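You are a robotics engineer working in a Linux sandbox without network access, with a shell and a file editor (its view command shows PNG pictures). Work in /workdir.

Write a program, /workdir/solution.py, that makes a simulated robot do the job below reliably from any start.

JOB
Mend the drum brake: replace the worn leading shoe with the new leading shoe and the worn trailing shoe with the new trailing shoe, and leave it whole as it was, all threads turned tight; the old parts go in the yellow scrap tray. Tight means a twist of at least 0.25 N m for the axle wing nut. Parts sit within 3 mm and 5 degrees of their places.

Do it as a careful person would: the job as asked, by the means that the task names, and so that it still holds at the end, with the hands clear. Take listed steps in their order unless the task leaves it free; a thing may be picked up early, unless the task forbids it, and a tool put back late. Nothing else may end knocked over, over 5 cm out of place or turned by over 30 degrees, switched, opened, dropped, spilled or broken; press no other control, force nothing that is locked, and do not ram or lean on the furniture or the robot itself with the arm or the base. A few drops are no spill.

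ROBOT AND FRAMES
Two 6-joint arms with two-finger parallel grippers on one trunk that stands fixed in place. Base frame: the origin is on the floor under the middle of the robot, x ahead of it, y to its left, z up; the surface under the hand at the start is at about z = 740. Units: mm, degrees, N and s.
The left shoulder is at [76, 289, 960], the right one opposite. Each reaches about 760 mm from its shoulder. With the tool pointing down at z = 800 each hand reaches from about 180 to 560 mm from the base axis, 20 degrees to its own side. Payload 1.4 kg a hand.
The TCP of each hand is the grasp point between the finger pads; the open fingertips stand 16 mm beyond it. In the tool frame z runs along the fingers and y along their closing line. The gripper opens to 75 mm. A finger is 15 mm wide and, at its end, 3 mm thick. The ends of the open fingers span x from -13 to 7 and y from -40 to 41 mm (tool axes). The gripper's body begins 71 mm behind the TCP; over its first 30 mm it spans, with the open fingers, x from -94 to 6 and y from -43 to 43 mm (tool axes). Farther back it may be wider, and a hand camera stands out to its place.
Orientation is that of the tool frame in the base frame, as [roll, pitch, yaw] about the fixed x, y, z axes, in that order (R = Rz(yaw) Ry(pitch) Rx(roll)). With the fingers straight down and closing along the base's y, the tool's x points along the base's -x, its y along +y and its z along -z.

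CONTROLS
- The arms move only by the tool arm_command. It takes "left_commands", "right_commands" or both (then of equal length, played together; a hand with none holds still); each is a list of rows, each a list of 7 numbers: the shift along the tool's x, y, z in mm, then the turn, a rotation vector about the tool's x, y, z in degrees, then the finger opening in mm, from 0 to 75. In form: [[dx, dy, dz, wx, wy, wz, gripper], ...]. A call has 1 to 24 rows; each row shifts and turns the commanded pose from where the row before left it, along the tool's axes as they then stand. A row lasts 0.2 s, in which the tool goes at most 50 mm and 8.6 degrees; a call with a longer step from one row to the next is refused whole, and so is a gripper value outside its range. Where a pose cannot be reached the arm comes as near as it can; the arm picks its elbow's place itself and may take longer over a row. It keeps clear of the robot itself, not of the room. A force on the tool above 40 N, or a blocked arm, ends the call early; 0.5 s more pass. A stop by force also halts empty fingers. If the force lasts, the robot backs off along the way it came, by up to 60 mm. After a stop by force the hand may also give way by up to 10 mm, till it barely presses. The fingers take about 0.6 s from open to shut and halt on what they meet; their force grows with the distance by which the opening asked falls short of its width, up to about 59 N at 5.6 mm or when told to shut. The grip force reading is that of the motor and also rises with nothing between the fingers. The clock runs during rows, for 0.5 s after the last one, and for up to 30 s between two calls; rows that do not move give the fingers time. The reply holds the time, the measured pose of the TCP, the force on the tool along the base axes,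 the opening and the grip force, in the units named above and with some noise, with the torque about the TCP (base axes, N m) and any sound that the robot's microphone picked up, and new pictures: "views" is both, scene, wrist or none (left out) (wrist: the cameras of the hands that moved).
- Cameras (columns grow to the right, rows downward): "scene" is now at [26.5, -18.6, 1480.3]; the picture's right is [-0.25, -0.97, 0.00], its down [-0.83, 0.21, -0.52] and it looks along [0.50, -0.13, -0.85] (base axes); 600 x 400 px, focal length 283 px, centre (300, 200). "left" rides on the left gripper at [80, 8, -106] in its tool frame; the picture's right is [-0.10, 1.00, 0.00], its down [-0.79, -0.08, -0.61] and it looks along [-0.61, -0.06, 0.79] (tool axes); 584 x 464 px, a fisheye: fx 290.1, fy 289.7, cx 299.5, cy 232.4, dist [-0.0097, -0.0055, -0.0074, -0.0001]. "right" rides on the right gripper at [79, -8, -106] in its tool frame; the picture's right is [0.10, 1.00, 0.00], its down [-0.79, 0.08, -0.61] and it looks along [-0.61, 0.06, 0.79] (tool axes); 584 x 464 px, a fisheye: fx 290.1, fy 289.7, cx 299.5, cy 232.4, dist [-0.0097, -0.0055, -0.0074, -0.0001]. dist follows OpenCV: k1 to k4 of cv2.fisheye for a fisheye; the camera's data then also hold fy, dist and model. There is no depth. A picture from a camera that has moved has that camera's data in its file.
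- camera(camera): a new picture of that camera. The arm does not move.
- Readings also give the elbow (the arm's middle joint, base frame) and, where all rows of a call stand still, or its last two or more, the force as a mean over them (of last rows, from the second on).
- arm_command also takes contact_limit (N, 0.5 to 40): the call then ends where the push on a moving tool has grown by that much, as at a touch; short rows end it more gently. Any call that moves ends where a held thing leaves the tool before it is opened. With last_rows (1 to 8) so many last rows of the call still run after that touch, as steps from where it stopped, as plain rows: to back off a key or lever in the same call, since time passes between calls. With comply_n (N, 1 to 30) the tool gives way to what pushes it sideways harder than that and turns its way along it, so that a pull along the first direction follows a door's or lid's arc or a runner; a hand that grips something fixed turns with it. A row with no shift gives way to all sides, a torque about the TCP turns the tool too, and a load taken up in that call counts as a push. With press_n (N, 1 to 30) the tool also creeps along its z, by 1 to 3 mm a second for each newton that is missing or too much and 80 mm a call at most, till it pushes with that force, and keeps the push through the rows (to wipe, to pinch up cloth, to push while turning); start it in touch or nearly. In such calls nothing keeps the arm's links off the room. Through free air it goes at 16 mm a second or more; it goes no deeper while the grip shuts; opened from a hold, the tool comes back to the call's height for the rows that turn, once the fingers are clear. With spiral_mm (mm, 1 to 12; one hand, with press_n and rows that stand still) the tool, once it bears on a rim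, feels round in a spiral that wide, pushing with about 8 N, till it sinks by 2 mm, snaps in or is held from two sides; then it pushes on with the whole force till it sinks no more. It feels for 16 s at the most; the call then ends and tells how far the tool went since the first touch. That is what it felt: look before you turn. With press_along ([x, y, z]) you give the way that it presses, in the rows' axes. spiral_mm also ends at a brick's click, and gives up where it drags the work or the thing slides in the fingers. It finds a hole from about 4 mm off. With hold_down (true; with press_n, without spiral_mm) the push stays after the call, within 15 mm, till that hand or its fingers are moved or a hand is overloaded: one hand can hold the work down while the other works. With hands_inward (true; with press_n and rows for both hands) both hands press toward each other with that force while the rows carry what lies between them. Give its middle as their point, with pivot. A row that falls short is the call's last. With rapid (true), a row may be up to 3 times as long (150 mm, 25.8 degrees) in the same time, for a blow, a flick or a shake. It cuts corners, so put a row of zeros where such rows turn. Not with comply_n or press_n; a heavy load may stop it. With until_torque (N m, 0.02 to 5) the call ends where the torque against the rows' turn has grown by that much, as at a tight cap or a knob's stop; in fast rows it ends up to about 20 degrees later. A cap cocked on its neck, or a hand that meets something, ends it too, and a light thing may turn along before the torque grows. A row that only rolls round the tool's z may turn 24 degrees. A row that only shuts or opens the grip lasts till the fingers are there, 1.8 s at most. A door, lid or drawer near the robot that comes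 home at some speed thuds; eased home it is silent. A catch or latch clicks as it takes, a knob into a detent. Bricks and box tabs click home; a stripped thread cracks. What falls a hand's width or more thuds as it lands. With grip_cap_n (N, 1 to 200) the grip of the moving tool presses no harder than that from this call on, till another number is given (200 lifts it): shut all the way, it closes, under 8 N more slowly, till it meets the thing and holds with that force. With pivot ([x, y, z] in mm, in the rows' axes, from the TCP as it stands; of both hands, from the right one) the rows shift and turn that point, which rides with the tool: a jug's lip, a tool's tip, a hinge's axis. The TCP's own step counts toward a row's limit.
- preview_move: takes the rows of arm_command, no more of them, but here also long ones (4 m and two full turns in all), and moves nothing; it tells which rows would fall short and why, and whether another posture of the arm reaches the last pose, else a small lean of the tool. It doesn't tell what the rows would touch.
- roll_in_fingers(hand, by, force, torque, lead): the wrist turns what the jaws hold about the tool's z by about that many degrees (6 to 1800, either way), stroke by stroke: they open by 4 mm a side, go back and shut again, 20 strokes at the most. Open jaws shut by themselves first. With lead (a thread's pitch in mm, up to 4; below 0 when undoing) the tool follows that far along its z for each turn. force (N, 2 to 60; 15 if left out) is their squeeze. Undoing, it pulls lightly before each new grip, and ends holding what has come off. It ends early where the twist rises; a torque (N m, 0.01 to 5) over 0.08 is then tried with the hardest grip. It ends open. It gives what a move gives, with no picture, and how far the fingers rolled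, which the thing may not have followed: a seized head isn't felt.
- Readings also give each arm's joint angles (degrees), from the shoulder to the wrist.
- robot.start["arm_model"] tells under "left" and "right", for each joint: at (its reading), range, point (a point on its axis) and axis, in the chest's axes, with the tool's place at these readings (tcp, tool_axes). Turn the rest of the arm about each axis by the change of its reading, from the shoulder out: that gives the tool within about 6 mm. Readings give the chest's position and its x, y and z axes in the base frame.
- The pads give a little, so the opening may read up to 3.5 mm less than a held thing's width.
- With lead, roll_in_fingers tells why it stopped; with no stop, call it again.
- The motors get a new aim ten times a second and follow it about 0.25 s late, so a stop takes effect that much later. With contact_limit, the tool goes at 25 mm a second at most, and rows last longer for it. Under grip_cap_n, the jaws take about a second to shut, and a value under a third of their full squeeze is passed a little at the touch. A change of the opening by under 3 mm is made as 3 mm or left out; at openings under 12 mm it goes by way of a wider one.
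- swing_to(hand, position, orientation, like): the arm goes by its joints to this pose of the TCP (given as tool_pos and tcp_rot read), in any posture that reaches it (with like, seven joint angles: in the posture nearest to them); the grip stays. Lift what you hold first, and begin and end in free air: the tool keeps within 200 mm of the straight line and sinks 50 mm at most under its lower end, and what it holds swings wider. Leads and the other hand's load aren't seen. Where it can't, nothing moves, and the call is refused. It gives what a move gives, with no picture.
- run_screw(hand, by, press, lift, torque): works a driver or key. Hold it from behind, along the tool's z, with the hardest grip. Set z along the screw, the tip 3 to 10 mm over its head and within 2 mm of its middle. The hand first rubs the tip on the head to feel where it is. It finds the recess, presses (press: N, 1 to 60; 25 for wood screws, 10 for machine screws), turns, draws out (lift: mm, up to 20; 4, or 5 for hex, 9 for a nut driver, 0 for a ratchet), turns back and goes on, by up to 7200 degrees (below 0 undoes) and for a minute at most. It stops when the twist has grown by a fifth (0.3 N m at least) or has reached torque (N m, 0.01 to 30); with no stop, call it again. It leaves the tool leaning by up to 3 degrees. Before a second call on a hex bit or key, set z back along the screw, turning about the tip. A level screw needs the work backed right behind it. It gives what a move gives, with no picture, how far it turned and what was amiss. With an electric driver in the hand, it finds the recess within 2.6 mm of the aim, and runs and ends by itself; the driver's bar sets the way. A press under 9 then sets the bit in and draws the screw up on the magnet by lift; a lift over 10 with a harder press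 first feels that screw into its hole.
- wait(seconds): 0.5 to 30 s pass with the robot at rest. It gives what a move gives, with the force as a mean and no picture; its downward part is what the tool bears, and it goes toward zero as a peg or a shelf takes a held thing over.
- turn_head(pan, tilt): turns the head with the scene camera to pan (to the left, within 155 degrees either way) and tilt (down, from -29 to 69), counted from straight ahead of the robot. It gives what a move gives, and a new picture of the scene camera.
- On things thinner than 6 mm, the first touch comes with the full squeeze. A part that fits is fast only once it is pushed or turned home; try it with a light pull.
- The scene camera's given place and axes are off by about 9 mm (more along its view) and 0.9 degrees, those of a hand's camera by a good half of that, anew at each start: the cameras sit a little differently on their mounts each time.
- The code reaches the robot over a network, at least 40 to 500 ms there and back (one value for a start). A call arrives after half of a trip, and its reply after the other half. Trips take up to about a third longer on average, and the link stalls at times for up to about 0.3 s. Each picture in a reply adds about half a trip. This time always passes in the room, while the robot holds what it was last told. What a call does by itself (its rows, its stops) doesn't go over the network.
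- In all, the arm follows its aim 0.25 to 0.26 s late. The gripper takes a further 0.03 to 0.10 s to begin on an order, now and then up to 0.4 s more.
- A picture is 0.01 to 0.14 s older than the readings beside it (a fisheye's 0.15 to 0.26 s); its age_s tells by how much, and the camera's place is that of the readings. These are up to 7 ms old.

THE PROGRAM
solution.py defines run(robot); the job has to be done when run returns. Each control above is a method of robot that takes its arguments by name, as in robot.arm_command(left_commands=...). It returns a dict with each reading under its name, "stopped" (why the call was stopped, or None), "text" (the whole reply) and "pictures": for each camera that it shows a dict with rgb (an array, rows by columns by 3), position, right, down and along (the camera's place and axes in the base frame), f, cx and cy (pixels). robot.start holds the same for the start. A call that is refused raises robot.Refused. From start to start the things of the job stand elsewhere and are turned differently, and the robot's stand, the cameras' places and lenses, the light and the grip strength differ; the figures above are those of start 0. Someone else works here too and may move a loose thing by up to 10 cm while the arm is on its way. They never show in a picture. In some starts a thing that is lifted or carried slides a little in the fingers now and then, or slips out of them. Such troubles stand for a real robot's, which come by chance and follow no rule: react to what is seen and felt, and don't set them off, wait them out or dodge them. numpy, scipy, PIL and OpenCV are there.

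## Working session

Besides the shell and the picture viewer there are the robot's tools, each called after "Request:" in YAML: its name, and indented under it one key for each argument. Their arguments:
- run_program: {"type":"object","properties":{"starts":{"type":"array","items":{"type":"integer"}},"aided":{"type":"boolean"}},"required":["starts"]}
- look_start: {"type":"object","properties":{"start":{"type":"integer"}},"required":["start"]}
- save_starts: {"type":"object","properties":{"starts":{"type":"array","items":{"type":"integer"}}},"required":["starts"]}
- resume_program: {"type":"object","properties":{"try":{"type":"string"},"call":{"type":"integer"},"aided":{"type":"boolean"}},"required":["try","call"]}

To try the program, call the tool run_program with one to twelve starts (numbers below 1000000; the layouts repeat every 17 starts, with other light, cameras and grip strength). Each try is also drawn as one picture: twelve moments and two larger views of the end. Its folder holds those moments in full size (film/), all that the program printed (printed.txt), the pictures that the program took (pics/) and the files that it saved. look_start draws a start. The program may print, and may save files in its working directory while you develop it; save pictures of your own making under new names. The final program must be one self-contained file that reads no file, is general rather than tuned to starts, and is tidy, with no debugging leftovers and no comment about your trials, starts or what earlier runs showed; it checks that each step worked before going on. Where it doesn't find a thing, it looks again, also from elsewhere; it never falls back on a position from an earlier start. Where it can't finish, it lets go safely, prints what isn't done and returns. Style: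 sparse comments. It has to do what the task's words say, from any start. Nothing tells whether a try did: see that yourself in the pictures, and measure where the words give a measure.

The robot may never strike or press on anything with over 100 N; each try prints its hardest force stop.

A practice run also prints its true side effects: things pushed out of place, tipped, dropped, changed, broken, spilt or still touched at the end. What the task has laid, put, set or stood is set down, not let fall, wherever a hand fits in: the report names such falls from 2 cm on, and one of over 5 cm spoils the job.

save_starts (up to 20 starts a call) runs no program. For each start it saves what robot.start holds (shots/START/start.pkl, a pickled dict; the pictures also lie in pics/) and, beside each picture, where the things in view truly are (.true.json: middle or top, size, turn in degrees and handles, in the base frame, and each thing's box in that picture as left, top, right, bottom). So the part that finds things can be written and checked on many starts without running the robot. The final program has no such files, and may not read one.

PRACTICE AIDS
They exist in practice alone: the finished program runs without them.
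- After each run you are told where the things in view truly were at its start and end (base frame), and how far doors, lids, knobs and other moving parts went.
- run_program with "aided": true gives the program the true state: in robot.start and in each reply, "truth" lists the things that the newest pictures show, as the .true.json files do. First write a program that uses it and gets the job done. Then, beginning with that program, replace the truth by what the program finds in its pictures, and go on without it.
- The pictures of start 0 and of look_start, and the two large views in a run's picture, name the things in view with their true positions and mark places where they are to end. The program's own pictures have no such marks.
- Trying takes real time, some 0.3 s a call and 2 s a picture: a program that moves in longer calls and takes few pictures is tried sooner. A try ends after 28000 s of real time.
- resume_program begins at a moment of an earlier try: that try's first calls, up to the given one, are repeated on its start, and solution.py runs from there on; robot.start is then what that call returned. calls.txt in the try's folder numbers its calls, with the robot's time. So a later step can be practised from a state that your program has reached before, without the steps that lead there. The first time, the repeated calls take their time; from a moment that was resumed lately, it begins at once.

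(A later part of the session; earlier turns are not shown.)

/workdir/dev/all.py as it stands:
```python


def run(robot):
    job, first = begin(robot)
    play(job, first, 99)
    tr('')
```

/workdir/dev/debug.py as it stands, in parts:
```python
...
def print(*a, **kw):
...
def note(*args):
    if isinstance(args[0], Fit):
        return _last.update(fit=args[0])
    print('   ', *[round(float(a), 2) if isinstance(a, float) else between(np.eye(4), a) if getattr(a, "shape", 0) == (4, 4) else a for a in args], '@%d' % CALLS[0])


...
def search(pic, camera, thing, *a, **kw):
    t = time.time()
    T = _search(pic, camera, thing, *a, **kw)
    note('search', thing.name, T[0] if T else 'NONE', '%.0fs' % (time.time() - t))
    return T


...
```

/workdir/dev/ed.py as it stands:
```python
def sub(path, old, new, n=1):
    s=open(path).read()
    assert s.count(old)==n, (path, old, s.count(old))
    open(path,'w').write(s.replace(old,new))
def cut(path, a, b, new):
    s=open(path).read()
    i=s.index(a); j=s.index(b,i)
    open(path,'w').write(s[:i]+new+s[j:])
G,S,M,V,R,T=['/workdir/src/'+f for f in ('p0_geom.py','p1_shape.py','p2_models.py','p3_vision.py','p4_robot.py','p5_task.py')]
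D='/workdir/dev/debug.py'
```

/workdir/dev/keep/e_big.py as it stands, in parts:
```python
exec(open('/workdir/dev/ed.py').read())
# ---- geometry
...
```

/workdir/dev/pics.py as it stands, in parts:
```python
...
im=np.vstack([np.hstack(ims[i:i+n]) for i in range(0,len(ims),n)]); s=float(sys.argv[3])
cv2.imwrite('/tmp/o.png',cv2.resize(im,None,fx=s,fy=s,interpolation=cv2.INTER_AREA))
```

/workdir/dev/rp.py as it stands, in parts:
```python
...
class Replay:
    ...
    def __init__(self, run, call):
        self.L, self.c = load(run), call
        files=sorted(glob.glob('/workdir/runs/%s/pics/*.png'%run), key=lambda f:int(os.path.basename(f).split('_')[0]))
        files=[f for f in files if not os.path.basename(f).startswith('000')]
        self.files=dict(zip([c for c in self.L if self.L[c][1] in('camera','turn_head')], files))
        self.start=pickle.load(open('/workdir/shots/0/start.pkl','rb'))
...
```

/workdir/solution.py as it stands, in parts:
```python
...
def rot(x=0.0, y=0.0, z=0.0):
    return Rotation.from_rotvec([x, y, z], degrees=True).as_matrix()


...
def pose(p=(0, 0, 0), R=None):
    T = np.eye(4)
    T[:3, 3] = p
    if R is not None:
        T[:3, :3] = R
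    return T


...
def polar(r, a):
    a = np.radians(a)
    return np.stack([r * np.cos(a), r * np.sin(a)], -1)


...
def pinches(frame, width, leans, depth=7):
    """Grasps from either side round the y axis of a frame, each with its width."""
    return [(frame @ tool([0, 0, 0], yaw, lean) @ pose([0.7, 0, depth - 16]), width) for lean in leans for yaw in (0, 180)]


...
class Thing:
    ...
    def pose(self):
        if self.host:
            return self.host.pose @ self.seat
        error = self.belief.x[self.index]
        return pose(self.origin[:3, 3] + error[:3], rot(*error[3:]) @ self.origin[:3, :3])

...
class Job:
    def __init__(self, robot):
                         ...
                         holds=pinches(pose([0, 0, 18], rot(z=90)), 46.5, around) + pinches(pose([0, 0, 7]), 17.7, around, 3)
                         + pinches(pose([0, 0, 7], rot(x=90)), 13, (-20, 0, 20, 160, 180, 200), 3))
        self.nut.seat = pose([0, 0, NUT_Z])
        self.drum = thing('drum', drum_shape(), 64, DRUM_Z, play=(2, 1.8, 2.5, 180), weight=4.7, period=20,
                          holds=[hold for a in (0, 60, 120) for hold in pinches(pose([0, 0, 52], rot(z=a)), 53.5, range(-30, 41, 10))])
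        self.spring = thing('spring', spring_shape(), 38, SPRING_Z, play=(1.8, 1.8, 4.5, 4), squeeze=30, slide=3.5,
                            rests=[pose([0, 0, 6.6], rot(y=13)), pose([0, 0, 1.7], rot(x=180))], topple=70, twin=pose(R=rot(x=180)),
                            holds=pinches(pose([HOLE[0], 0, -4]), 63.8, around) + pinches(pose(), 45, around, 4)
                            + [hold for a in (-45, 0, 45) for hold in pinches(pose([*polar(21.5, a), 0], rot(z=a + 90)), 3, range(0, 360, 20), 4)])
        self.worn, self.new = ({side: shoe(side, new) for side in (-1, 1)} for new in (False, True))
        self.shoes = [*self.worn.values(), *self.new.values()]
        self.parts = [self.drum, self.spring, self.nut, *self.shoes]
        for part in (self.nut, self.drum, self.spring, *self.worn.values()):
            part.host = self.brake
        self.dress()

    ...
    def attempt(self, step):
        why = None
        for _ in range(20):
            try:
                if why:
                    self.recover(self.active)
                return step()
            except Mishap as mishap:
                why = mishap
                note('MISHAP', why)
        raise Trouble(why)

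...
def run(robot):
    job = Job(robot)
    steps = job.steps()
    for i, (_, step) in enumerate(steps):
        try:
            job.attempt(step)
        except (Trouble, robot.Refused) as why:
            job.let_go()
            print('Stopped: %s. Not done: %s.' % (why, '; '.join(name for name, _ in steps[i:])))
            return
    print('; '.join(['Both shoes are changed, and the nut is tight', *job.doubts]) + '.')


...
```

```bash
cd /workdir; cat > dev/build.sh <<'EOF'
#!/bin/bash
# build.sh [experiment file]
cd /workdir; cat src/p[0-9]*.py > solution.py
if [ -n "$1" ]; then cat dev/debug.py "$1" >> solution.py; else sed -i '/^ *note(/d' solution.py; fi
python3 -c "import ast;ast.parse(open('/workdir/solution.py').read())"
EOF
cat > dev/lint.py <<'EOF'
import ast, builtins, re, symtable
src=open('/workdir/solution.py').read(); tree=ast.parse(src)
names=[n.id for n in ast.walk(tree) if isinstance(n,ast.Name) and isinstance(n.ctx,ast.Load)]
attrs=[n.attr for n in ast.walk(tree) if isinstance(n,ast.Attribute) and isinstance(n.ctx,ast.Load)]
top=symtable.symtable(src,'s','exec'); glob={s.get_name() for s in top.get_symbols() if s.is_assigned() or s.is_imported() or s.is_namespace()}
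print('unused globals',[g for g in glob if g not in names])
def walk(t):
    for s in t.get_symbols():
        if s.is_global() and s.is_referenced() and s.get_name() not in glob and not hasattr(builtins,s.get_name()): print('UNDEFINED',s.get_name(),t.get_name())
    if t.get_type()=='function':
        def free(t): return {n for c in t.get_children() for n in list(c.get_frees() if c.get_type()=='function' else [])+list(free(c))}
        for s in t.get_symbols():
            if s.is_local() and not s.is_referenced() and s.get_name() not in free(t) and s.get_name() not in('_','self','.0'): print('unused local',s.get_name(),t.get_name())
    for c in t.get_children(): walk(c)
walk(top)
for c in ast.walk(tree):
    if isinstance(c,ast.ClassDef):
        for f in c.body:
            if isinstance(f,ast.FunctionDef) and not f.name.startswith('__') and f.name not in attrs: print('unused method',c.name,f.name)
print('unused attrs',{n.attr for n in ast.walk(tree) if isinstance(n,ast.Attribute) and isinstance(n.ctx,ast.Store)}-set(attrs))
print('long lines',[(i+1,len(l)) for i,l in enumerate(src.split('\n')) if len(l)>140], 'lines',src.count('\n'))
print([l for l in src.split('\n') if re.search(r'(?<![\w.])note\(|open\(|pickle|truth',l)])
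EOF
dev/build.sh; python3 dev/lint.py; grep -n "#" solution.py
```

```text
unused globals ['run']
unused local frame pinches
unused local width pinches
unused local depth pinches
unused local force arm_yield
unused local at arm_yield
unused local z0 prism
unused local z1 prism
unused local width hand_points
unused local kind contrast
unused local kind __init__
unused local M variants
unused local depths variants
unused local middle propped_fit
unused local turns search
unused local point viewpoint
unused local ray viewpoint
unused local force follow
unused local new genexpr
unused local d seek
unused local margin rearrange
unused local lean arc
unused attrs set()
long lines [(1020, 147)] lines 1710
['    def note(self, reply):']
28:# ---------------------------------------------------------------- geometry
134:# ---------------------------------------------------------------- arm kinematics
139:DECK = np.array([[226, 850], [194, 875], [245, 905], [225, 905]])  # x or z that each must pass to clear the robot
140:STIFFNESS = np.array([75.0, 75, 75, 14, 14, 14])  # N m per radian
141:DRAG = np.array([0.2, 0.42, 0.27, 0.3, 0.3, 0.22])  # degrees by which friction holds each joint back
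180:# ---------------------------------------------------------------- shapes
201:    two_faced = False  # whether it looks from below as it does from above
349:# The brake's frame lies on the table under the axle, with the label toward -x.
472:# ---------------------------------------------------------------- pictures
474:SURE = 0.6  # the part of its edges that must be found before a thing counts as seen
475:SLIDE = 70  # pixels by which a guess can be off
702:# ---------------------------------------------------------------- what is known of arms and things
739:    rests = (np.eye(4),)  # the ways it can lie, the better ones first
740:    right = 1  # how many of them will do
741:    period = 360  # the turn after which it looks the same
742:    twin = None  # a pose in which it looks nearly the same
743:    play = ()  # across, in height, in tilt and in turn
744:    holds = ()  # the pinches that can move it
745:    topple = 30  # the most tilt from which it falls back into its right rest
747:    slide = 6  # how far from the intended grasp it may be held
748:    sure = SURE  # the part of its edges that will do where it is expected
978:# ---------------------------------------------------------------- the job
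980:TIGHT = 0.45  # N m
1090:    # ------------------------------------------------------------ looking
1277:    # ------------------------------------------------------------ handling
1493:            # Pictures err most along the line of sight, and the height of the touch tells by how much.
1509:    # ------------------------------------------------------------ the nut
1620:    # ------------------------------------------------------------ the drum
1642:    # ------------------------------------------------------------ the spring
1664:    # ------------------------------------------------------------ the shoes
```

```bash
cd /workdir; cat > /tmp/e.py <<'EOF'
exec(open('/workdir/dev/ed.py').read())
sub(T, "except (Trouble, robot.Refused) as why:", "except Exception as why:")
sub(T, """                            + [hold for a in (-45, 0, 45) for hold in pinches(pose([*polar(21.5, a), 0], rot(z=a + 90)), 3, range(0, 360, 20), 4)])""",
"""                            + [hold for a in (-45, 0, 45)
                               for hold in pinches(pose([*polar(21.5, a), 0], rot(z=a + 90)), 3, range(0, 360, 20), 4)])""")
sub(T, """        why = None
        for _ in range(20):""", """        why = None
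        for _ in range(20):""")
EOF
python3 /tmp/e.py; dev/build.sh; python3 dev/lint.py | tail -3; cp -r src dev/src_038; cp solution.py dev/final_038.py
```

```text
unused attrs set()
long lines [] lines 1711
['    def note(self, reply):']
```

Request:
run_program:
  starts: [500,501,502,503,504,505,506,507,508,509,510,511]
  aided: false

```text
start 500: the program ran to its end; ended at 1320 s after 662 calls; force stops 0; side effects: none; picture: runs/038_start500/film.png
truly, at the start (base frame, mm): brake back plate middle [512.0, -91.0, 798.0], turned -103.0 degrees; new leading shoe middle [482.0, 114.0, 758.0], turned -89.0 degrees; new trailing shoe middle [480.0, 196.0, 758.0], turned 91.0 degrees; brake drum middle [512.0, -91.0, 807.0], turned -103.0 degrees; axle wing nut middle [512.0, -91.0, 849.0], turned -103.0 degrees; tray top [487.0, -315.0, 744.0], turned -91.0 degrees; yellow scrap tray middle [487.0, -315.0, 757.0], turned -91.0 degrees; brake parts board middle [550.0, 211.0, 749.0], turned -89.0 degrees
truly, at the end (base frame, mm): brake back plate middle [511.0, -91.0, 798.0], turned -103.0 degrees; new leading shoe middle [505.0, -117.0, 785.0], turned -103.0 degrees; new trailing shoe middle [517.0, -65.0, 785.0], turned 76.0 degrees; red horseshoe spring middle [515.0, -92.0, 785.0], turned -103.0 degrees; brake drum middle [512.0, -91.0, 807.0], turned -104.0 degrees; axle wing nut middle [511.0, -91.0, 849.0], turned 37.0 degrees; worn leading shoe middle [485.0, -356.0, 753.0], turned -89.0 degrees; worn trailing shoe middle [487.0, -277.0, 753.0], turned 89.0 degrees; tray top [487.0, -315.0, 744.0], turned -91.0 degrees; yellow scrap tray middle [487.0, -315.0, 757.0], turned -91.0 degrees; brake parts board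 middle [550.0, 211.0, 749.0], turned -89.0 degrees
Both shoes are changed, and the nut is tight.

start 501: the program ran to its end; ended at 1361 s after 737 calls; force stops 0; side effects: none; picture: runs/038_start501/film.png
truly, at the start (base frame, mm): brake back plate middle [485.0, 77.0, 798.0], turned -90.0 degrees; new leading shoe middle [381.0, 373.0, 755.0], turned -4.0 degrees; new trailing shoe middle [475.0, 328.0, 758.0], turned 90.0 degrees; brake drum middle [485.0, 77.0, 807.0], turned -90.0 degrees; axle wing nut middle [485.0, 77.0, 849.0], turned -90.0 degrees; tray top [435.0, -164.0, 744.0], turned -107.0 degrees; yellow scrap tray middle [435.0, -164.0, 757.0], turned -107.0 degrees; brake parts board middle [545.0, 342.0, 749.0], turned -90.0 degrees
truly, at the end (base frame, mm): brake back plate middle [485.0, 77.0, 798.0], turned -90.0 degrees; brake drum middle [485.0, 77.0, 807.0], turned -110.0 degrees; axle wing nut middle [485.0, 77.0, 849.0], turned -13.0 degrees; worn leading shoe middle [419.0, -205.0, 753.0], turned -106.0 degrees; worn trailing shoe middle [444.0, -128.0, 753.0], turned 73.0 degrees; tray top [435.0, -164.0, 744.0], turned -107.0 degrees; yellow scrap tray middle [435.0, -164.0, 757.0], turned -107.0 degrees; brake parts board middle [545.0, 342.0, 749.0], turned -90.0 degrees
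Both shoes are changed, and the nut is tight.

start 502: the program ran to its end; ended at 1399 s after 680 calls; force stops 0; side effects: none; picture: runs/038_start502/film.png
truly, at the start (base frame, mm): brake back plate middle [514.0, 13.0, 798.0], turned -88.0 degrees; new leading shoe middle [475.0, 196.0, 758.0], turned -90.0 degrees; new trailing shoe middle [475.0, 278.0, 758.0], turned 90.0 degrees; brake drum middle [514.0, 13.0, 807.0], turned -88.0 degrees; axle wing nut middle [514.0, 13.0, 849.0], turned -88.0 degrees; tray top [542.0, -283.0, 744.0], turned -66.0 degrees; yellow scrap tray middle [542.0, -283.0, 757.0], turned -66.0 degrees; brake parts board middle [545.0, 292.0, 749.0], turned -90.0 degrees
truly, at the end (base frame, mm): brake back plate middle [514.0, 13.0, 798.0], turned -88.0 degrees; brake drum middle [514.0, 13.0, 807.0], turned -88.0 degrees; axle wing nut middle [514.0, 13.0, 849.0], turned -22.0 degrees; worn leading shoe middle [559.0, -324.0, 753.0], turned -66.0 degrees; worn trailing shoe middle [522.0, -246.0, 753.0], turned 114.0 degrees; tray top [542.0, -283.0, 744.0], turned -66.0 degrees; brake parts board middle [545.0, 292.0, 749.0], turned -90.0 degrees; yellow scrap tray middle [542.0, -283.0, 757.0], turned -66.0 degrees
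Both shoes are changed, and the nut is tight.

start 503: the program ran to its end; ended at 1388 s after 681 calls; force stops 0; side effects: none; picture: runs/038_start503/film.png
truly, at the start (base frame, mm): brake back plate middle [502.0, 67.0, 798.0], turned -86.0 degrees; new leading shoe middle [474.0, 246.0, 758.0], turned -90.0 degrees; new trailing shoe middle [474.0, 328.0, 758.0], turned 90.0 degrees; brake drum middle [502.0, 67.0, 807.0], turned -86.0 degrees; axle wing nut middle [502.0, 67.0, 849.0], turned -86.0 degrees; tray top [492.0, -244.0, 744.0], turned -81.0 degrees; yellow scrap tray middle [492.0, -244.0, 757.0], turned -81.0 degrees; brake parts board middle [545.0, 342.0, 749.0], turned -90.0 degrees
truly, at the end (base frame, mm): brake back plate middle [502.0, 67.0, 798.0], turned -86.0 degrees; brake drum middle [502.0, 67.0, 807.0], turned -86.0 degrees; axle wing nut middle [502.0, 67.0, 849.0], turned -12.0 degrees; worn leading shoe middle [495.0, -289.0, 753.0], turned -80.0 degrees; worn trailing shoe middle [487.0, -206.0, 753.0], turned 99.0 degrees; tray top [492.0, -244.0, 744.0], turned -81.0 degrees; yellow scrap tray middle [492.0, -244.0, 757.0], turned -81.0 degrees; brake parts board middle [545.0, 342.0, 749.0], turned -90.0 degrees
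Both shoes are changed, and the nut is tight.

start 504: the program ran to its end; ended at 1440 s after 671 calls; force stops 0; side effects: none; picture: runs/038_start504/film.png
truly, at the start (base frame, mm): brake back plate middle [520.0, 93.0, 798.0], turned -84.0 degrees; new leading shoe middle [475.0, 296.0, 758.0], turned -90.0 degrees; new trailing shoe middle [475.0, 378.0, 758.0], turned 90.0 degrees; brake drum middle [520.0, 93.0, 807.0], turned -84.0 degrees; axle wing nut middle [520.0, 93.0, 849.0], turned -84.0 degrees; tray top [525.0, -167.0, 744.0], turned -52.0 degrees; yellow scrap tray middle [525.0, -167.0, 757.0], turned -52.0 degrees; brake parts board middle [545.0, 392.0, 749.0], turned -90.0 degrees
truly, at the end (base frame, mm): brake back plate middle [520.0, 93.0, 798.0], turned -84.0 degrees; brake drum middle [520.0, 93.0, 807.0], turned -84.0 degrees; axle wing nut middle [520.0, 93.0, 849.0], turned -12.0 degrees; worn leading shoe middle [550.0, -201.0, 753.0], turned -52.0 degrees; worn trailing shoe middle [503.0, -136.0, 753.0], turned 128.0 degrees; tray top [525.0, -167.0, 744.0], turned -52.0 degrees; brake parts board middle [545.0, 392.0, 749.0], turned -90.0 degrees; yellow scrap tray middle [525.0, -167.0, 757.0], turned -52.0 degrees
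Both shoes are changed, and the nut is tight.

start 505: the program ran to its end; ended at 1431 s after 691 calls; force stops 0; side effects: none; picture: runs/038_start505/film.png
truly, at the start (base frame, mm): brake back plate middle [508.0, 35.0, 798.0], turned -81.0 degrees; new leading shoe middle [480.0, 259.0, 758.0], turned -91.0 degrees; new trailing shoe middle [481.0, 342.0, 758.0], turned 89.0 degrees; brake drum middle [508.0, 35.0, 807.0], turned -81.0 degrees; axle wing nut middle [508.0, 35.0, 849.0], turned -81.0 degrees; tray top [468.0, -204.0, 744.0], turned -115.0 degrees; yellow scrap tray middle [468.0, -204.0, 757.0], turned -115.0 degrees; brake parts board middle [551.0, 355.0, 749.0], turned -91.0 degrees
truly, at the end (base frame, mm): brake back plate middle [508.0, 35.0, 798.0], turned -81.0 degrees; brake drum middle [508.0, 35.0, 807.0], turned -82.0 degrees; axle wing nut middle [508.0, 35.0, 849.0], turned -18.0 degrees; worn leading shoe middle [449.0, -240.0, 753.0], turned -114.0 degrees; worn trailing shoe middle [484.0, -168.0, 753.0], turned 65.0 degrees; tray top [468.0, -204.0, 744.0], turned -115.0 degrees; yellow scrap tray middle [468.0, -204.0, 757.0], turned -115.0 degrees; brake parts board middle [551.0, 355.0, 749.0], turned -91.0 degrees
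Both shoes are changed, and the nut is tight.

start 506: the program ran to its end; ended at 1530 s after 726 calls; force stops 0; side effects: none; picture: runs/038_start506/film.png
truly, at the start (base frame, mm): brake back plate middle [512.0, 18.0, 798.0], turned -95.0 degrees; new leading shoe middle [475.0, 196.0, 758.0], turned -90.0 degrees; new trailing shoe middle [475.0, 278.0, 758.0], turned 90.0 degrees; brake drum middle [512.0, 18.0, 807.0], turned -95.0 degrees; axle wing nut middle [512.0, 18.0, 849.0], turned -95.0 degrees; tray top [467.0, -282.0, 744.0], turned -59.0 degrees; yellow scrap tray middle [467.0, -282.0, 757.0], turned -59.0 degrees; brake parts board middle [545.0, 292.0, 749.0], turned -90.0 degrees
truly, at the end (base frame, mm): brake back plate middle [512.0, 18.0, 798.0], turned -95.0 degrees; brake drum middle [512.0, 18.0, 807.0], turned -96.0 degrees; axle wing nut middle [512.0, 18.0, 849.0], turned -21.0 degrees; worn leading shoe middle [482.0, -318.0, 753.0], turned -58.0 degrees; worn trailing shoe middle [444.0, -248.0, 753.0], turned 90.0 degrees; tray top [467.0, -282.0, 744.0], turned -59.0 degrees; yellow scrap tray middle [467.0, -282.0, 757.0], turned -59.0 degrees; brake parts board middle [545.0, 292.0, 749.0], turned -90.0 degrees
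Both shoes are changed, and the nut is tight.

start 507: the program ran to its end; ended at 1367 s after 733 calls; force stops 0; side effects: none; picture: runs/038_start507/film.png
truly, at the start (base frame, mm): brake back plate middle [485.0, 27.0, 798.0], turned -90.0 degrees; new leading shoe middle [475.0, 196.0, 758.0], turned -90.0 degrees; new trailing shoe middle [475.0, 278.0, 758.0], turned 90.0 degrees; brake drum middle [485.0, 27.0, 807.0], turned -90.0 degrees; axle wing nut middle [485.0, 27.0, 849.0], turned -90.0 degrees; tray top [444.0, -267.0, 744.0], turned -120.0 degrees; yellow scrap tray middle [444.0, -267.0, 757.0], turned -120.0 degrees; brake parts board middle [545.0, 292.0, 749.0], turned -90.0 degrees
truly, at the end (base frame, mm): brake back plate middle [485.0, 27.0, 798.0], turned -90.0 degrees; brake drum middle [485.0, 27.0, 807.0], turned -130.0 degrees; axle wing nut middle [485.0, 27.0, 849.0], turned -21.0 degrees; worn leading shoe middle [421.0, -300.0, 753.0], turned -120.0 degrees; worn trailing shoe middle [460.0, -233.0, 753.0], turned 61.0 degrees; tray top [444.0, -267.0, 744.0], turned -120.0 degrees; yellow scrap tray middle [444.0, -267.0, 757.0], turned -120.0 degrees; brake parts board middle [545.0, 292.0, 749.0], turned -90.0 degrees
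Both shoes are changed, and the nut is tight.

start 508: the program ran to its end; ended at 1297 s after 669 calls; force stops 0; side effects: none; picture: runs/038_start508/film.png
truly, at the start (base frame, mm): brake back plate middle [495.0, -56.0, 798.0], turned -86.0 degrees; new leading shoe middle [475.0, 146.0, 758.0], turned -90.0 degrees; new trailing shoe middle [475.0, 228.0, 758.0], turned 90.0 degrees; brake drum middle [495.0, -56.0, 807.0], turned -86.0 degrees; axle wing nut middle [495.0, -56.0, 849.0], turned -86.0 degrees; tray top [481.0, -296.0, 744.0], turned -78.0 degrees; yellow scrap tray middle [481.0, -296.0, 757.0], turned -78.0 degrees; brake parts board middle [545.0, 242.0, 749.0], turned -90.0 degrees
truly, at the end (base frame, mm): brake back plate middle [495.0, -56.0, 798.0], turned -86.0 degrees; new leading shoe middle [497.0, -82.0, 785.0], turned -86.0 degrees; new trailing shoe middle [494.0, -29.0, 785.0], turned 92.0 degrees; red horseshoe spring middle [499.0, -55.0, 785.0], turned -87.0 degrees; brake drum middle [495.0, -56.0, 807.0], turned -86.0 degrees; axle wing nut middle [495.0, -56.0, 849.0], turned 41.0 degrees; worn leading shoe middle [490.0, -339.0, 753.0], turned -77.0 degrees; worn trailing shoe middle [471.0, -258.0, 753.0], turned 103.0 degrees; tray top [481.0, -296.0, 744.0], turned -78.0 degrees; yellow scrap tray middle [481.0, -296.0, 757.0], turned -78.0 degrees; brake parts board middle [545.0, 242.0, 749.0], turned -90.0 degrees
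Both shoes are changed, and the nut is tight.

start 509: the program ran to its end; ended at 1337 s after 681 calls; force stops 0; side effects: none; picture: runs/038_start509/film.png
truly, at the start (base frame, mm): brake back plate middle [524.0, 70.0, 798.0], turned -86.0 degrees; new leading shoe middle [475.0, 246.0, 758.0], turned -90.0 degrees; new trailing shoe middle [475.0, 328.0, 758.0], turned 90.0 degrees; brake drum middle [524.0, 70.0, 807.0], turned -86.0 degrees; axle wing nut middle [524.0, 70.0, 849.0], turned -86.0 degrees; tray top [487.0, -157.0, 744.0], turned -101.0 degrees; brake parts board middle [545.0, 342.0, 749.0], turned -90.0 degrees; yellow scrap tray middle [487.0, -157.0, 757.0], turned -101.0 degrees
truly, at the end (base frame, mm): brake back plate middle [524.0, 70.0, 798.0], turned -86.0 degrees; brake drum middle [524.0, 70.0, 807.0], turned -86.0 degrees; axle wing nut middle [524.0, 70.0, 849.0], turned -16.0 degrees; worn leading shoe middle [475.0, -200.0, 753.0], turned -101.0 degrees; worn trailing shoe middle [495.0, -119.0, 753.0], turned 79.0 degrees; tray top [487.0, -157.0, 744.0], turned -101.0 degrees; yellow scrap tray middle [487.0, -157.0, 757.0], turned -101.0 degrees; brake parts board middle [545.0, 342.0, 749.0], turned -90.0 degrees
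Both shoes are changed, and the nut is tight.

start 510: the program ran to its end; ended at 1479 s after 674 calls; force stops 0; side effects: none; picture: runs/038_start510/film.png
truly, at the start (base frame, mm): brake back plate middle [492.0, -31.0, 798.0], turned -92.0 degrees; new leading shoe middle [475.0, 146.0, 758.0], turned -90.0 degrees; new trailing shoe middle [475.0, 228.0, 758.0], turned 90.0 degrees; brake drum middle [492.0, -31.0, 807.0], turned -92.0 degrees; axle wing nut middle [492.0, -31.0, 849.0], turned -92.0 degrees; tray top [490.0, -319.0, 744.0], turned -117.0 degrees; yellow scrap tray middle [490.0, -319.0, 757.0], turned -117.0 degrees; brake parts board middle [545.0, 242.0, 749.0], turned -90.0 degrees
truly, at the end (base frame, mm): brake back plate middle [492.0, -31.0, 798.0], turned -92.0 degrees; new leading shoe middle [491.0, -57.0, 785.0], turned -92.0 degrees; new trailing shoe middle [493.0, -4.0, 785.0], turned 87.0 degrees; red horseshoe spring middle [496.0, -30.0, 785.0], turned -92.0 degrees; brake drum middle [492.0, -31.0, 807.0], turned -92.0 degrees; axle wing nut middle [492.0, -31.0, 849.0], turned 43.0 degrees; worn leading shoe middle [469.0, -351.0, 753.0], turned -116.0 degrees; worn trailing shoe middle [506.0, -282.0, 753.0], turned 63.0 degrees; tray top [490.0, -319.0, 744.0], turned -117.0 degrees; yellow scrap tray middle [490.0, -319.0, 757.0], turned -117.0 degrees; brake parts board middle [545.0, 242.0, 749.0], turned -90.0 degrees
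Both shoes are changed, and the nut is tight.

start 511: the program ran to its end; ended at 1743 s after 830 calls; force stops 0; side effects: none; picture: runs/038_start511/film.png
truly, at the start (base frame, mm): brake back plate middle [521.0, 19.0, 798.0], turned -84.0 degrees; new leading shoe middle [475.0, 196.0, 758.0], turned -90.0 degrees; new trailing shoe middle [475.0, 278.0, 758.0], turned 90.0 degrees; brake drum middle [521.0, 19.0, 807.0], turned -84.0 degrees; axle wing nut middle [521.0, 19.0, 849.0], turned -84.0 degrees; tray top [480.0, -281.0, 744.0], turned -68.0 degrees; yellow scrap tray middle [480.0, -281.0, 757.0], turned -68.0 degrees; brake parts board middle [545.0, 292.0, 749.0], turned -90.0 degrees
truly, at the end (base frame, mm): brake back plate middle [521.0, 19.0, 798.0], turned -84.0 degrees; brake drum middle [521.0, 19.0, 807.0], turned -85.0 degrees; axle wing nut middle [521.0, 19.0, 849.0], turned -21.0 degrees; worn leading shoe middle [493.0, -320.0, 753.0], turned -68.0 degrees; worn trailing shoe middle [463.0, -244.0, 753.0], turned 112.0 degrees; tray top [480.0, -281.0, 744.0], turned -68.0 degrees; yellow scrap tray middle [480.0, -281.0, 757.0], turned -68.0 degrees; brake parts board middle [545.0, 292.0, 749.0], turned -90.0 degrees
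Both shoes are changed, and the nut is tight.
```

View /workdir/runs/038_start507/film.png

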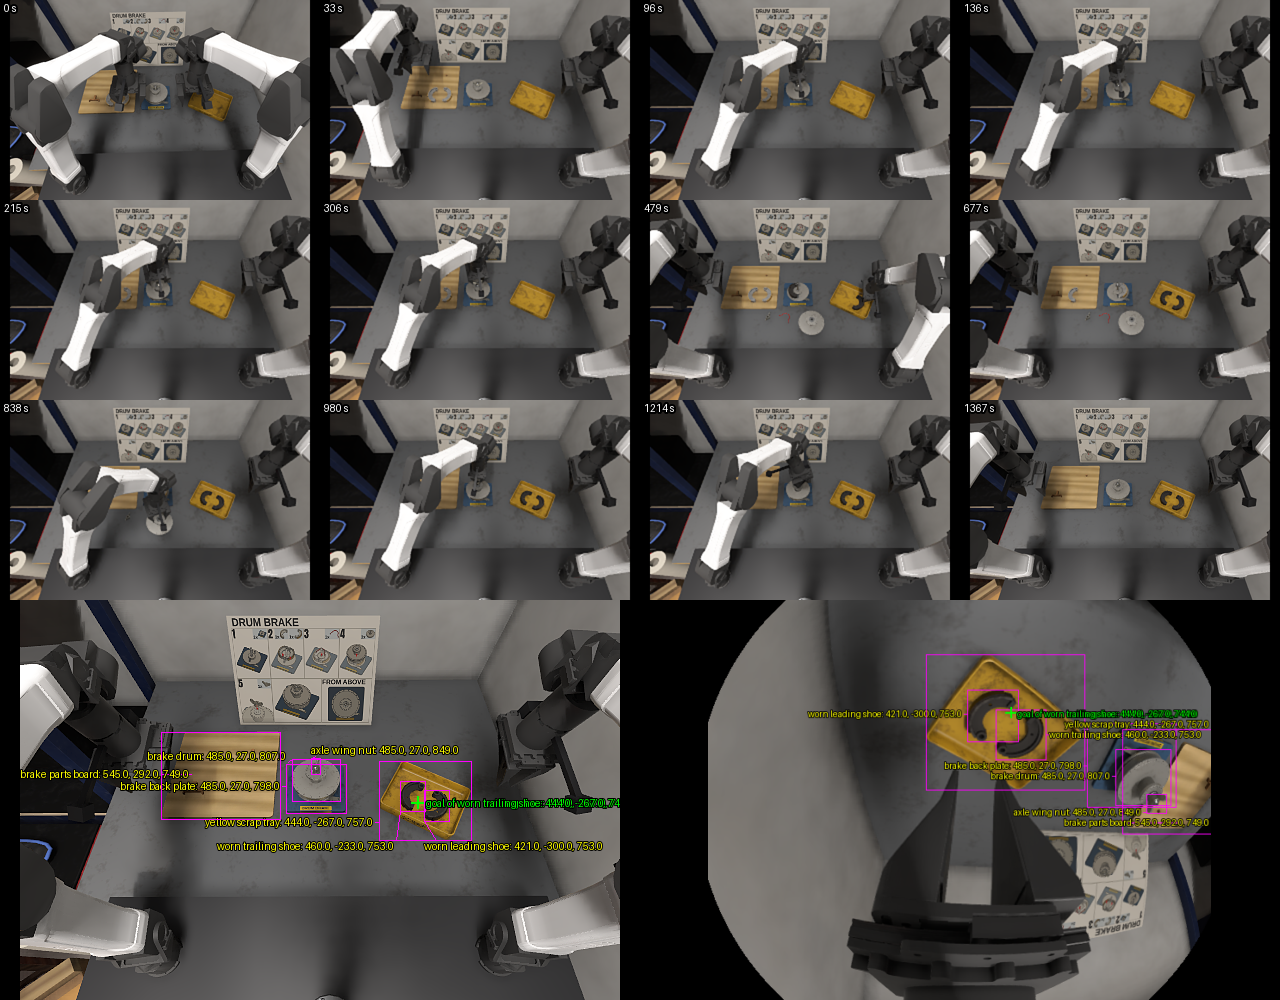

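```bash
cd /workdir; ls runs/038_start507; head -c 1500 runs/038_start507/calls.txt; echo; for s in 500 501 502 503 504 505 506 507 508 509 510 511; do echo "== $s: $(grep -ciE 'thud|left the tool|slip|stopp' runs/038_start$s/calls.txt)"; grep -iE 'thud|left the tool|slip|stopp' runs/038_start$s/calls.txt | grep -v torque | cut -c1-200; done
```

```text
calls.txt
film
film.png
pics
printed.txt
solution.py
1 2.8 s arm_command
2 5.3 s arm_command
3 6.4 s turn_head
4 16.4 s arm_command
5 17.4 s wait
6 17.5 s camera
7 20.9 s arm_command
8 21.9 s wait
9 22.0 s camera
10 24.5 s arm_command
11 27.6 s arm_command
12 28.6 s wait
13 28.7 s camera
14 31.9 s arm_command
15 33.0 s wait
16 33.0 s camera
17 35.2 s arm_command
18 36.3 s wait
19 36.4 s camera
20 44.3 s arm_command
21 46.0 s arm_command
22 47.1 s wait
23 47.2 s camera
24 53.2 s arm_command
25 54.2 s wait
26 54.3 s camera
27 62.2 s arm_command
28 64.0 s arm_command
29 65.0 s wait
30 65.1 s camera
31 72.3 s arm_command
32 73.1 s arm_command
33 74.2 s wait
34 74.2 s camera
35 75.9 s arm_command
36 77.0 s wait
37 77.0 s camera
38 78.4 s wait
39 78.4 s camera
40 81.9 s arm_command
41 83.4 s arm_command
42 85.3 s arm_command
43 86.3 s arm_command
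44 87.4 s wait
45 87.4 s camera
46 90.5 s arm_command
47 91.6 s arm_command
48 95.6 s arm_command
49 96.8 s arm_command
50 97.9 s wait
51 97.9 s camera
52 101.0 s arm_command
53 102.6 s arm_command
54 106.6 s arm_command
55 107.6 s arm_command
56 110.2 s arm_command
57 111.6 s arm_command
58 113.1 s arm_command
59 117.1 s arm_command
60 118.1 s arm_command
61 120.7 s arm_command
62 122.2 s arm_command
63 126.2 s arm_command
64 127.1 s arm_command
65 128.2 s wait
66 128.3 s camera
67 131.3 s arm_command
68 132.4 s arm_command
69 136.4 s arm_command
70 137.6 s arm_command
71 140.2 s arm_command
72 141.7 s arm_command
73 145.7 s arm_command
74 146.7 s arm_command
75 149.3 s arm_command
76 150.4
== 500: 0
== 501: 0
== 502: 0
== 503: 0
== 504: 0
== 505: 0
== 506: 0
== 507: 0
== 508: 0
== 509: 0
== 510: 0
== 511: 0
```

```bash
cd /workdir; cat > dev/sheet.py <<'EOF'
"""sheet.py RUN t0 t1 [cols] [scale]: the program's pictures between two robot times"""
import sys,glob,os,cv2,numpy as np
run,t0,t1=sys.argv[1],float(sys.argv[2]),float(sys.argv[3]); cols=int(sys.argv[4]) if len(sys.argv)>4 else 6; sc=float(sys.argv[5]) if len(sys.argv)>5 else 0.45
calls=[l.split() for l in open('/workdir/runs/%s/calls.txt'%run)]
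shots=[(int(c[0]),float(c[1])) for c in calls if c[3] in('camera','turn_head')]
files=sorted((f for f in glob.glob('/workdir/runs/%s/pics/*.png'%run) if not os.path.basename(f).startswith('000')),key=lambda f:int(os.path.basename(f).split('_')[0]))
ims=[]
for (c,t),f in zip(shots,files):
    if t0<=t<=t1:
        im=cv2.resize(cv2.imread(f),(int(584*sc),int(464*sc)),interpolation=cv2.INTER_AREA)[::-1,::-1].copy()
        cv2.putText(im,'%d %.0fs %s'%(c,t,f[-9:-4].strip('_')),(3,14),0,0.45,(0,255,255),1); ims.append(im)
while len(ims)%cols: ims.append(np.zeros_like(ims[0]))
cv2.imwrite('/tmp/o.png',np.vstack([np.hstack(ims[i:i+cols]) for i in range(0,len(ims),cols)])); print(len(ims))
EOF
python3 dev/sheet.py 038_start507 810 960 6 0.42
```

```text
24
```

View /tmp/o.png

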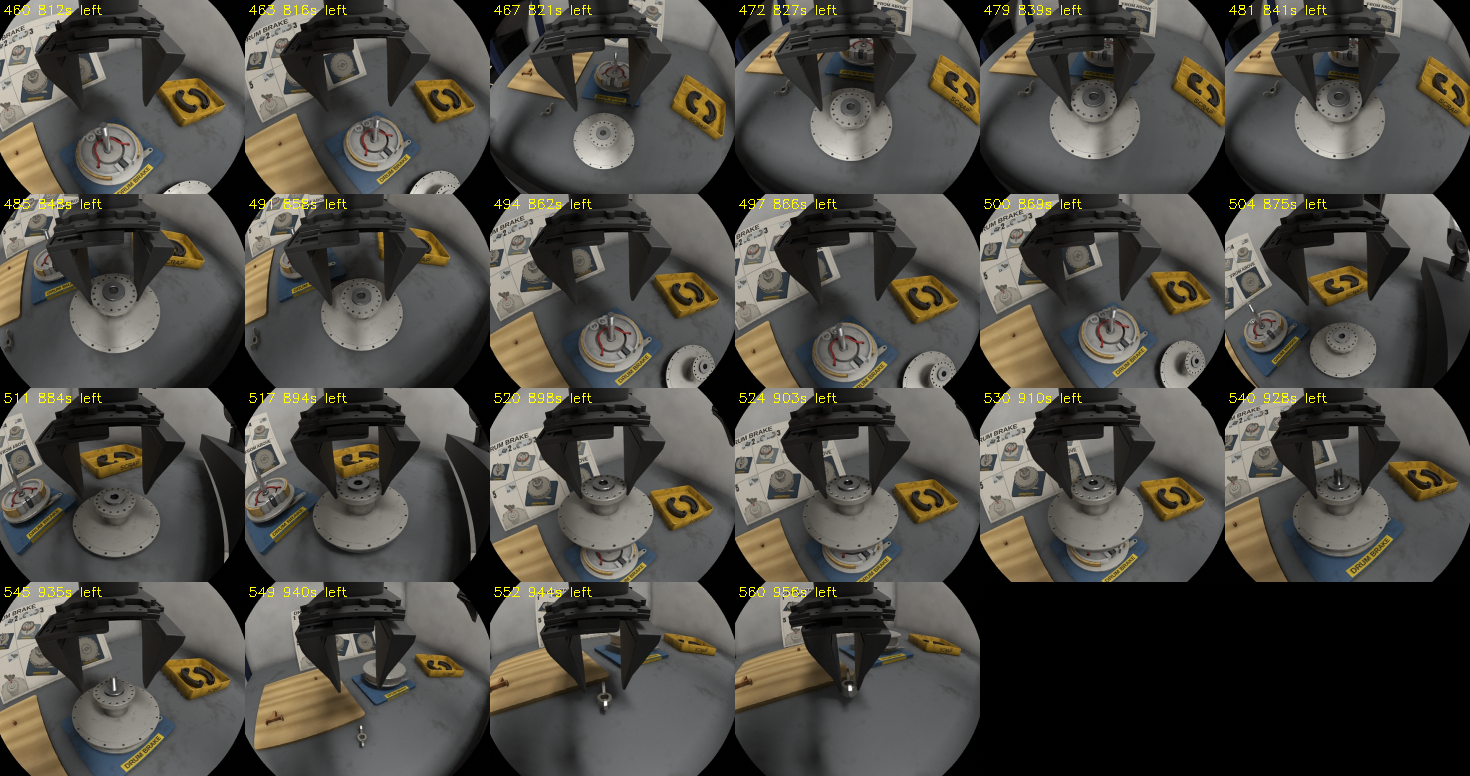

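```bash
cd /workdir; python3 dev/sheet.py 038_start507 335 425 6 0.42
```

```text
12
```

View /tmp/o.png

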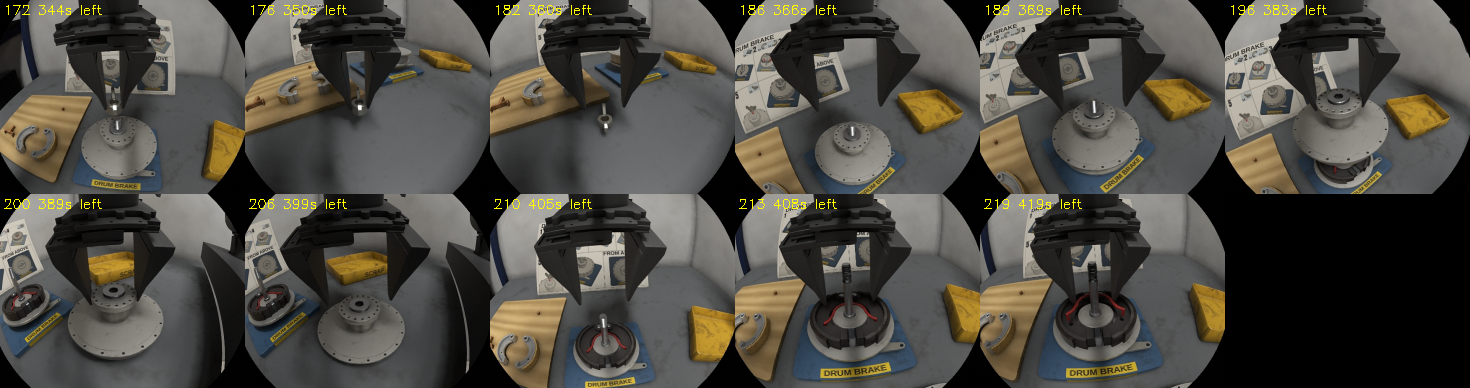

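```bash
cd /workdir; dev/build.sh dev/all.py
```

```text
(no output)
```

Request:
run_program:
  starts: [507,501]
  aided: true

```text
start 507: the program ran to its end; ended at 1210 s after 658 calls; force stops 0; side effects: none; picture: runs/039_start507/film.png
truly, at the start (base frame, mm): brake back plate middle [485.0, 27.0, 798.0], turned -90.0 degrees; new leading shoe middle [475.0, 196.0, 758.0], turned -90.0 degrees; new trailing shoe middle [475.0, 278.0, 758.0], turned 90.0 degrees; brake drum middle [485.0, 27.0, 807.0], turned -90.0 degrees; axle wing nut middle [485.0, 27.0, 849.0], turned -90.0 degrees; tray top [444.0, -267.0, 744.0], turned -120.0 degrees; yellow scrap tray middle [444.0, -267.0, 757.0], turned -120.0 degrees; brake parts board middle [545.0, 292.0, 749.0], turned -90.0 degrees
truly, at the end (base frame, mm): brake back plate middle [485.0, 27.0, 798.0], turned -90.0 degrees; brake drum middle [485.0, 27.0, 807.0], turned -90.0 degrees; axle wing nut middle [485.0, 27.0, 849.0], turned -19.0 degrees; worn leading shoe middle [419.0, -300.0, 753.0], turned -119.0 degrees; worn trailing shoe middle [460.0, -232.0, 753.0], turned 61.0 degrees; tray top [444.0, -267.0, 744.0], turned -120.0 degrees; yellow scrap tray middle [444.0, -267.0, 757.0], turned -120.0 degrees; brake parts board middle [545.0, 292.0, 749.0], turned -90.0 degrees

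start 501: the program ran to its end; ended at 1238 s after 669 calls; force stops 0; side effects: none; picture: runs/039_start501/film.png
truly, at the start (base frame, mm): brake back plate middle [485.0, 77.0, 798.0], turned -90.0 degrees; new leading shoe middle [381.0, 373.0, 755.0], turned -4.0 degrees; new trailing shoe middle [475.0, 328.0, 758.0], turned 90.0 degrees; brake drum middle [485.0, 77.0, 807.0], turned -90.0 degrees; axle wing nut middle [485.0, 77.0, 849.0], turned -90.0 degrees; tray top [435.0, -164.0, 744.0], turned -107.0 degrees; yellow scrap tray middle [435.0, -164.0, 757.0], turned -107.0 degrees; brake parts board middle [545.0, 342.0, 749.0], turned -90.0 degrees
truly, at the end (base frame, mm): brake back plate middle [485.0, 77.0, 798.0], turned -90.0 degrees; brake drum middle [485.0, 77.0, 807.0], turned -90.0 degrees; axle wing nut middle [485.0, 77.0, 849.0], turned -15.0 degrees; worn leading shoe middle [420.0, -205.0, 753.0], turned -106.0 degrees; worn trailing shoe middle [442.0, -129.0, 753.0], turned 73.0 degrees; tray top [435.0, -164.0, 744.0], turned -107.0 degrees; yellow scrap tray middle [435.0, -164.0, 757.0], turned -107.0 degrees; brake parts board middle [545.0, 342.0, 749.0], turned -90.0 degrees
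```

```bash
cd /workdir; ls runs | tail -4; grep -n "drum\|STEP\|MISHAP\|place\|stray" runs/039_start507/notes.txt | sed 's/  */ /g' | cut -c1-170
```

```text
038_start510
038_start511
039_start501
039_start507
1:STEP 0 find the things @0 t 0
26:STEP 1 take off the nut @30 t 64
81: place 0 [333. 180. 752.1] 19 -23 @173
84:STEP 2 take off the drum @183 t 362
88: 34 l held drum sup 0.87 sh 0.92 d [-0.3 -0.1 0.3 0.1 -0.3 0.2] at [479.5 22.8 131.3] [-0.6 -1.4 -0.1] @203
90: place 0 [299. -40. 768.2] 20 -55 @203
91: 35 l held drum sup 0.98 sh 0.91 d [-0. 0. -0. 0. 0.2 -0.1] at [300. -40.3 24.2] [ -0. 0. -22.3] @207
92: 36 l see drum sup 0.99 sh 1.00 d [ 0.8 -1.5 1.2 -0.2 -0. 0.2] at [299.1 -40.8 0.1] [ -0.2 0. -21.9] @213
93:STEP 3 take out the spring @213 t 409
99: place 13 [334.6 88.8 742. ] 9 -38 @228
102:STEP 4 scrap the worn leading shoe @238 t 448
115:STEP 5 fit the new leading shoe @269 t 497
138:STEP 6 scrap the worn trailing shoe @311 t 560
151:STEP 7 fit the new trailing shoe @342 t 609
174:STEP 8 refit the spring @380 t 665
197:STEP 9 refit the drum @420 t 722
199: 99 l see drum sup 0.96 sh 1.00 d [ 1. 0.9 -0.7 0.2 0. 0.1] at [299.1 -41.6 0.1] [ 0. 0.1 -21.6] @424
200: 100 l see drum sup 1.00 sh 1.00 d [-0.6 -0.5 -0.3 0. -0.1 0.1] at [299. -41.6 0.1] [ -0. 0.2 -21.6] @428
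201: 101 l held drum sup 0.92 sh 0.90 d [-0.4 -0.7 0.1 -0. -0.2 -0.1] at [299.2 -43.6 20.8] [ -0.2 -0.2 -21.7] @436
204: 102 l held drum sup 0.85 sh 0.90 d [-0.1 0. 0.1 0. -0.1 -0. ] at [478.7 23.3 136. ] [-0.4 -1.2 -0.2] @439
206: 104 l held drum sup 0.89 sh 0.90 d [ 0. -0. -0. 0. -0. 0.] at [475.4 24.8 120.1] [-0.1 -0.1 -0.3] @442
209: 106 l held drum sup 0.94 sh 0.90 d [-0. -0. -0.1 0. 0.1 0. ] at [474.9 24.7 109.1] [-0.2 0.3 -0.1] @445
214: 108 l held drum sup 0.93 sh 0.89 d [ 0.2 -0.1 0.1 -0.1 -0.2 0.1] at [474.7 25.9 34.4] [-0.1 0.2 -0.2] @455
218: 111 l meas drum sup 0.96 sh 0.95 d [-0.2 0.1 0.1 -0. 0.1 0. ] @460
220:STEP 10 put on the nut @460 t 781
244:STEP 11 tighten the nut @500 t 840
311:STEP 12 take the hands away @657 t 1206
315: truth brake drum [485.0, 27.0, 807.0] yaw -90.0 tilt 0 [777.0, 837.0]
319: truth drum brake leaflet [824.0, 61.0, 873.0] yaw -91.0 tilt 0 [740.0, 1005.0]
```

```bash
cd /workdir; grep -n "drum\|MISHAP\|place\|stray" runs/039_start501/notes.txt | sed 's/  */ /g' | cut -c1-170; diff -r src dev/src_038 && echo same
```

```text
81: place 0 [343. 290. 752.1] 19 -1 @174
84:STEP 2 take off the drum @184 t 371
88: 34 l held drum sup 0.94 sh 0.88 d [ 0.4 -0.2 -0.1 0. -0.2 -0. ] at [504.5 72.6 123. ] [ 0.3 -0.1 -0.5] @202
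90: place 0 [329. 70. 768.2] 20 -40 @202
91: 35 l held drum sup 0.96 sh 0.88 d [ 0.2 0. 0.1 0.1 -0.1 0.1] at [330.8 68.7 21.1] [ -0.1 -0.3 -13.6] @208
92: 36 l see drum sup 0.99 sh 1.00 d [ 1.8 1. -0.8 0.1 -0.1 0. ] at [330. 70.3 -0.1] [ 0.1 -0. -13.7] @214
99: place 13 [344.9 199.3 742. ] 8 -20 @227
197:STEP 9 refit the drum @423 t 747
199: 99 l see drum sup 1.00 sh 1.00 d [ 0.5 2.4 -0.3 0.1 0.2 -0.1] at [330.4 70.1 -0.3] [ -0. 0.1 -14. ] @427
200: 100 l see drum sup 0.99 sh 1.00 d [ 0.3 -0. -0.3 -0. -0.1 0.1] at [330.4 70.1 -0.3] [ -0. 0.1 -14. ] @430
201: 101 l held drum sup 0.95 sh 0.87 d [ 0. -0.6 0. 0. -0.2 0.2] at [327.7 71.7 18.4] [ 0.2 0.5 -13.7] @439
204: 102 l held drum sup 0.90 sh 0.87 d [-0.1 0.1 0.1 -0. -0. -0.1] at [507.2 69.9 142.2] [-0.3 -0.8 -0.7] @442
206: 104 l held drum sup 0.91 sh 0.87 d [-0.1 -0. -0. -0. 0.1 0. ] at [505.5 71.5 116.9] [ 0.1 0.2 -0.5] @447
209: 106 l held drum sup 0.93 sh 0.88 d [-0. 0. -0. 0. 0.1 -0. ] at [505.7 70.9 108.4] [ 0.1 0. -0.7] @456
214: 108 l held drum sup 0.95 sh 0.86 d [ 0.3 -0.2 0. -0.1 -0.2 -0. ] at [505.9 71.1 36.1] [ 0.3 -0. -0.8] @465
218: 111 l meas drum sup 0.93 sh 0.98 d [-0. 0. 0. -0.1 0. -0.3] @470
313: truth brake drum [485.0, 77.0, 807.0] yaw -90.0 tilt 0 [777.0, 837.0]
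317: truth drum brake leaflet [825.0, 62.0, 873.0] yaw -92.0 tilt 0 [740.0, 1005.0]
same
```

```bash
cd /workdir; python3 dev/sheet.py 038_start507 700 822 6 0.42; sed -n 425,470p runs/038_start507/calls.txt | tr '\n' ';'
```

```text
24
425 766.3 s arm_command;426 767.7 s arm_command;427 770.1 s arm_command;428 771.5 s arm_command;429 773.2 s arm_command;430 774.6 s arm_command;431 775.7 s wait;432 775.7 s camera;433 777.7 s arm_command;434 778.7 s arm_command;435 781.3 s arm_command;436 782.3 s wait;437 782.4 s camera;438 786.3 s arm_command;439 787.3 s arm_command;440 788.4 s wait;441 788.4 s camera;442 790.6 s arm_command;443 791.7 s wait;444 791.7 s camera;445 794.1 s arm_command;446 795.2 s wait;447 795.2 s camera;448 798.9 s arm_command;449 800.2 s arm_command;450 801.3 s wait;451 801.4 s camera;452 804.1 s wait;453 804.2 s camera;454 805.0 s arm_command;455 807.4 s arm_command;456 808.5 s wait;457 808.6 s camera;458 810.7 s arm_command;459 811.8 s wait;460 811.8 s camera;461 814.4 s arm_command;462 815.5 s wait;463 815.5 s camera;464 819.2 s arm_command;465 820.2 s arm_command;466 821.2 s wait;467 821.3 s camera;468 823.5 s arm_command;469 824.9 s arm_command;470 826.2 s arm_command;
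```

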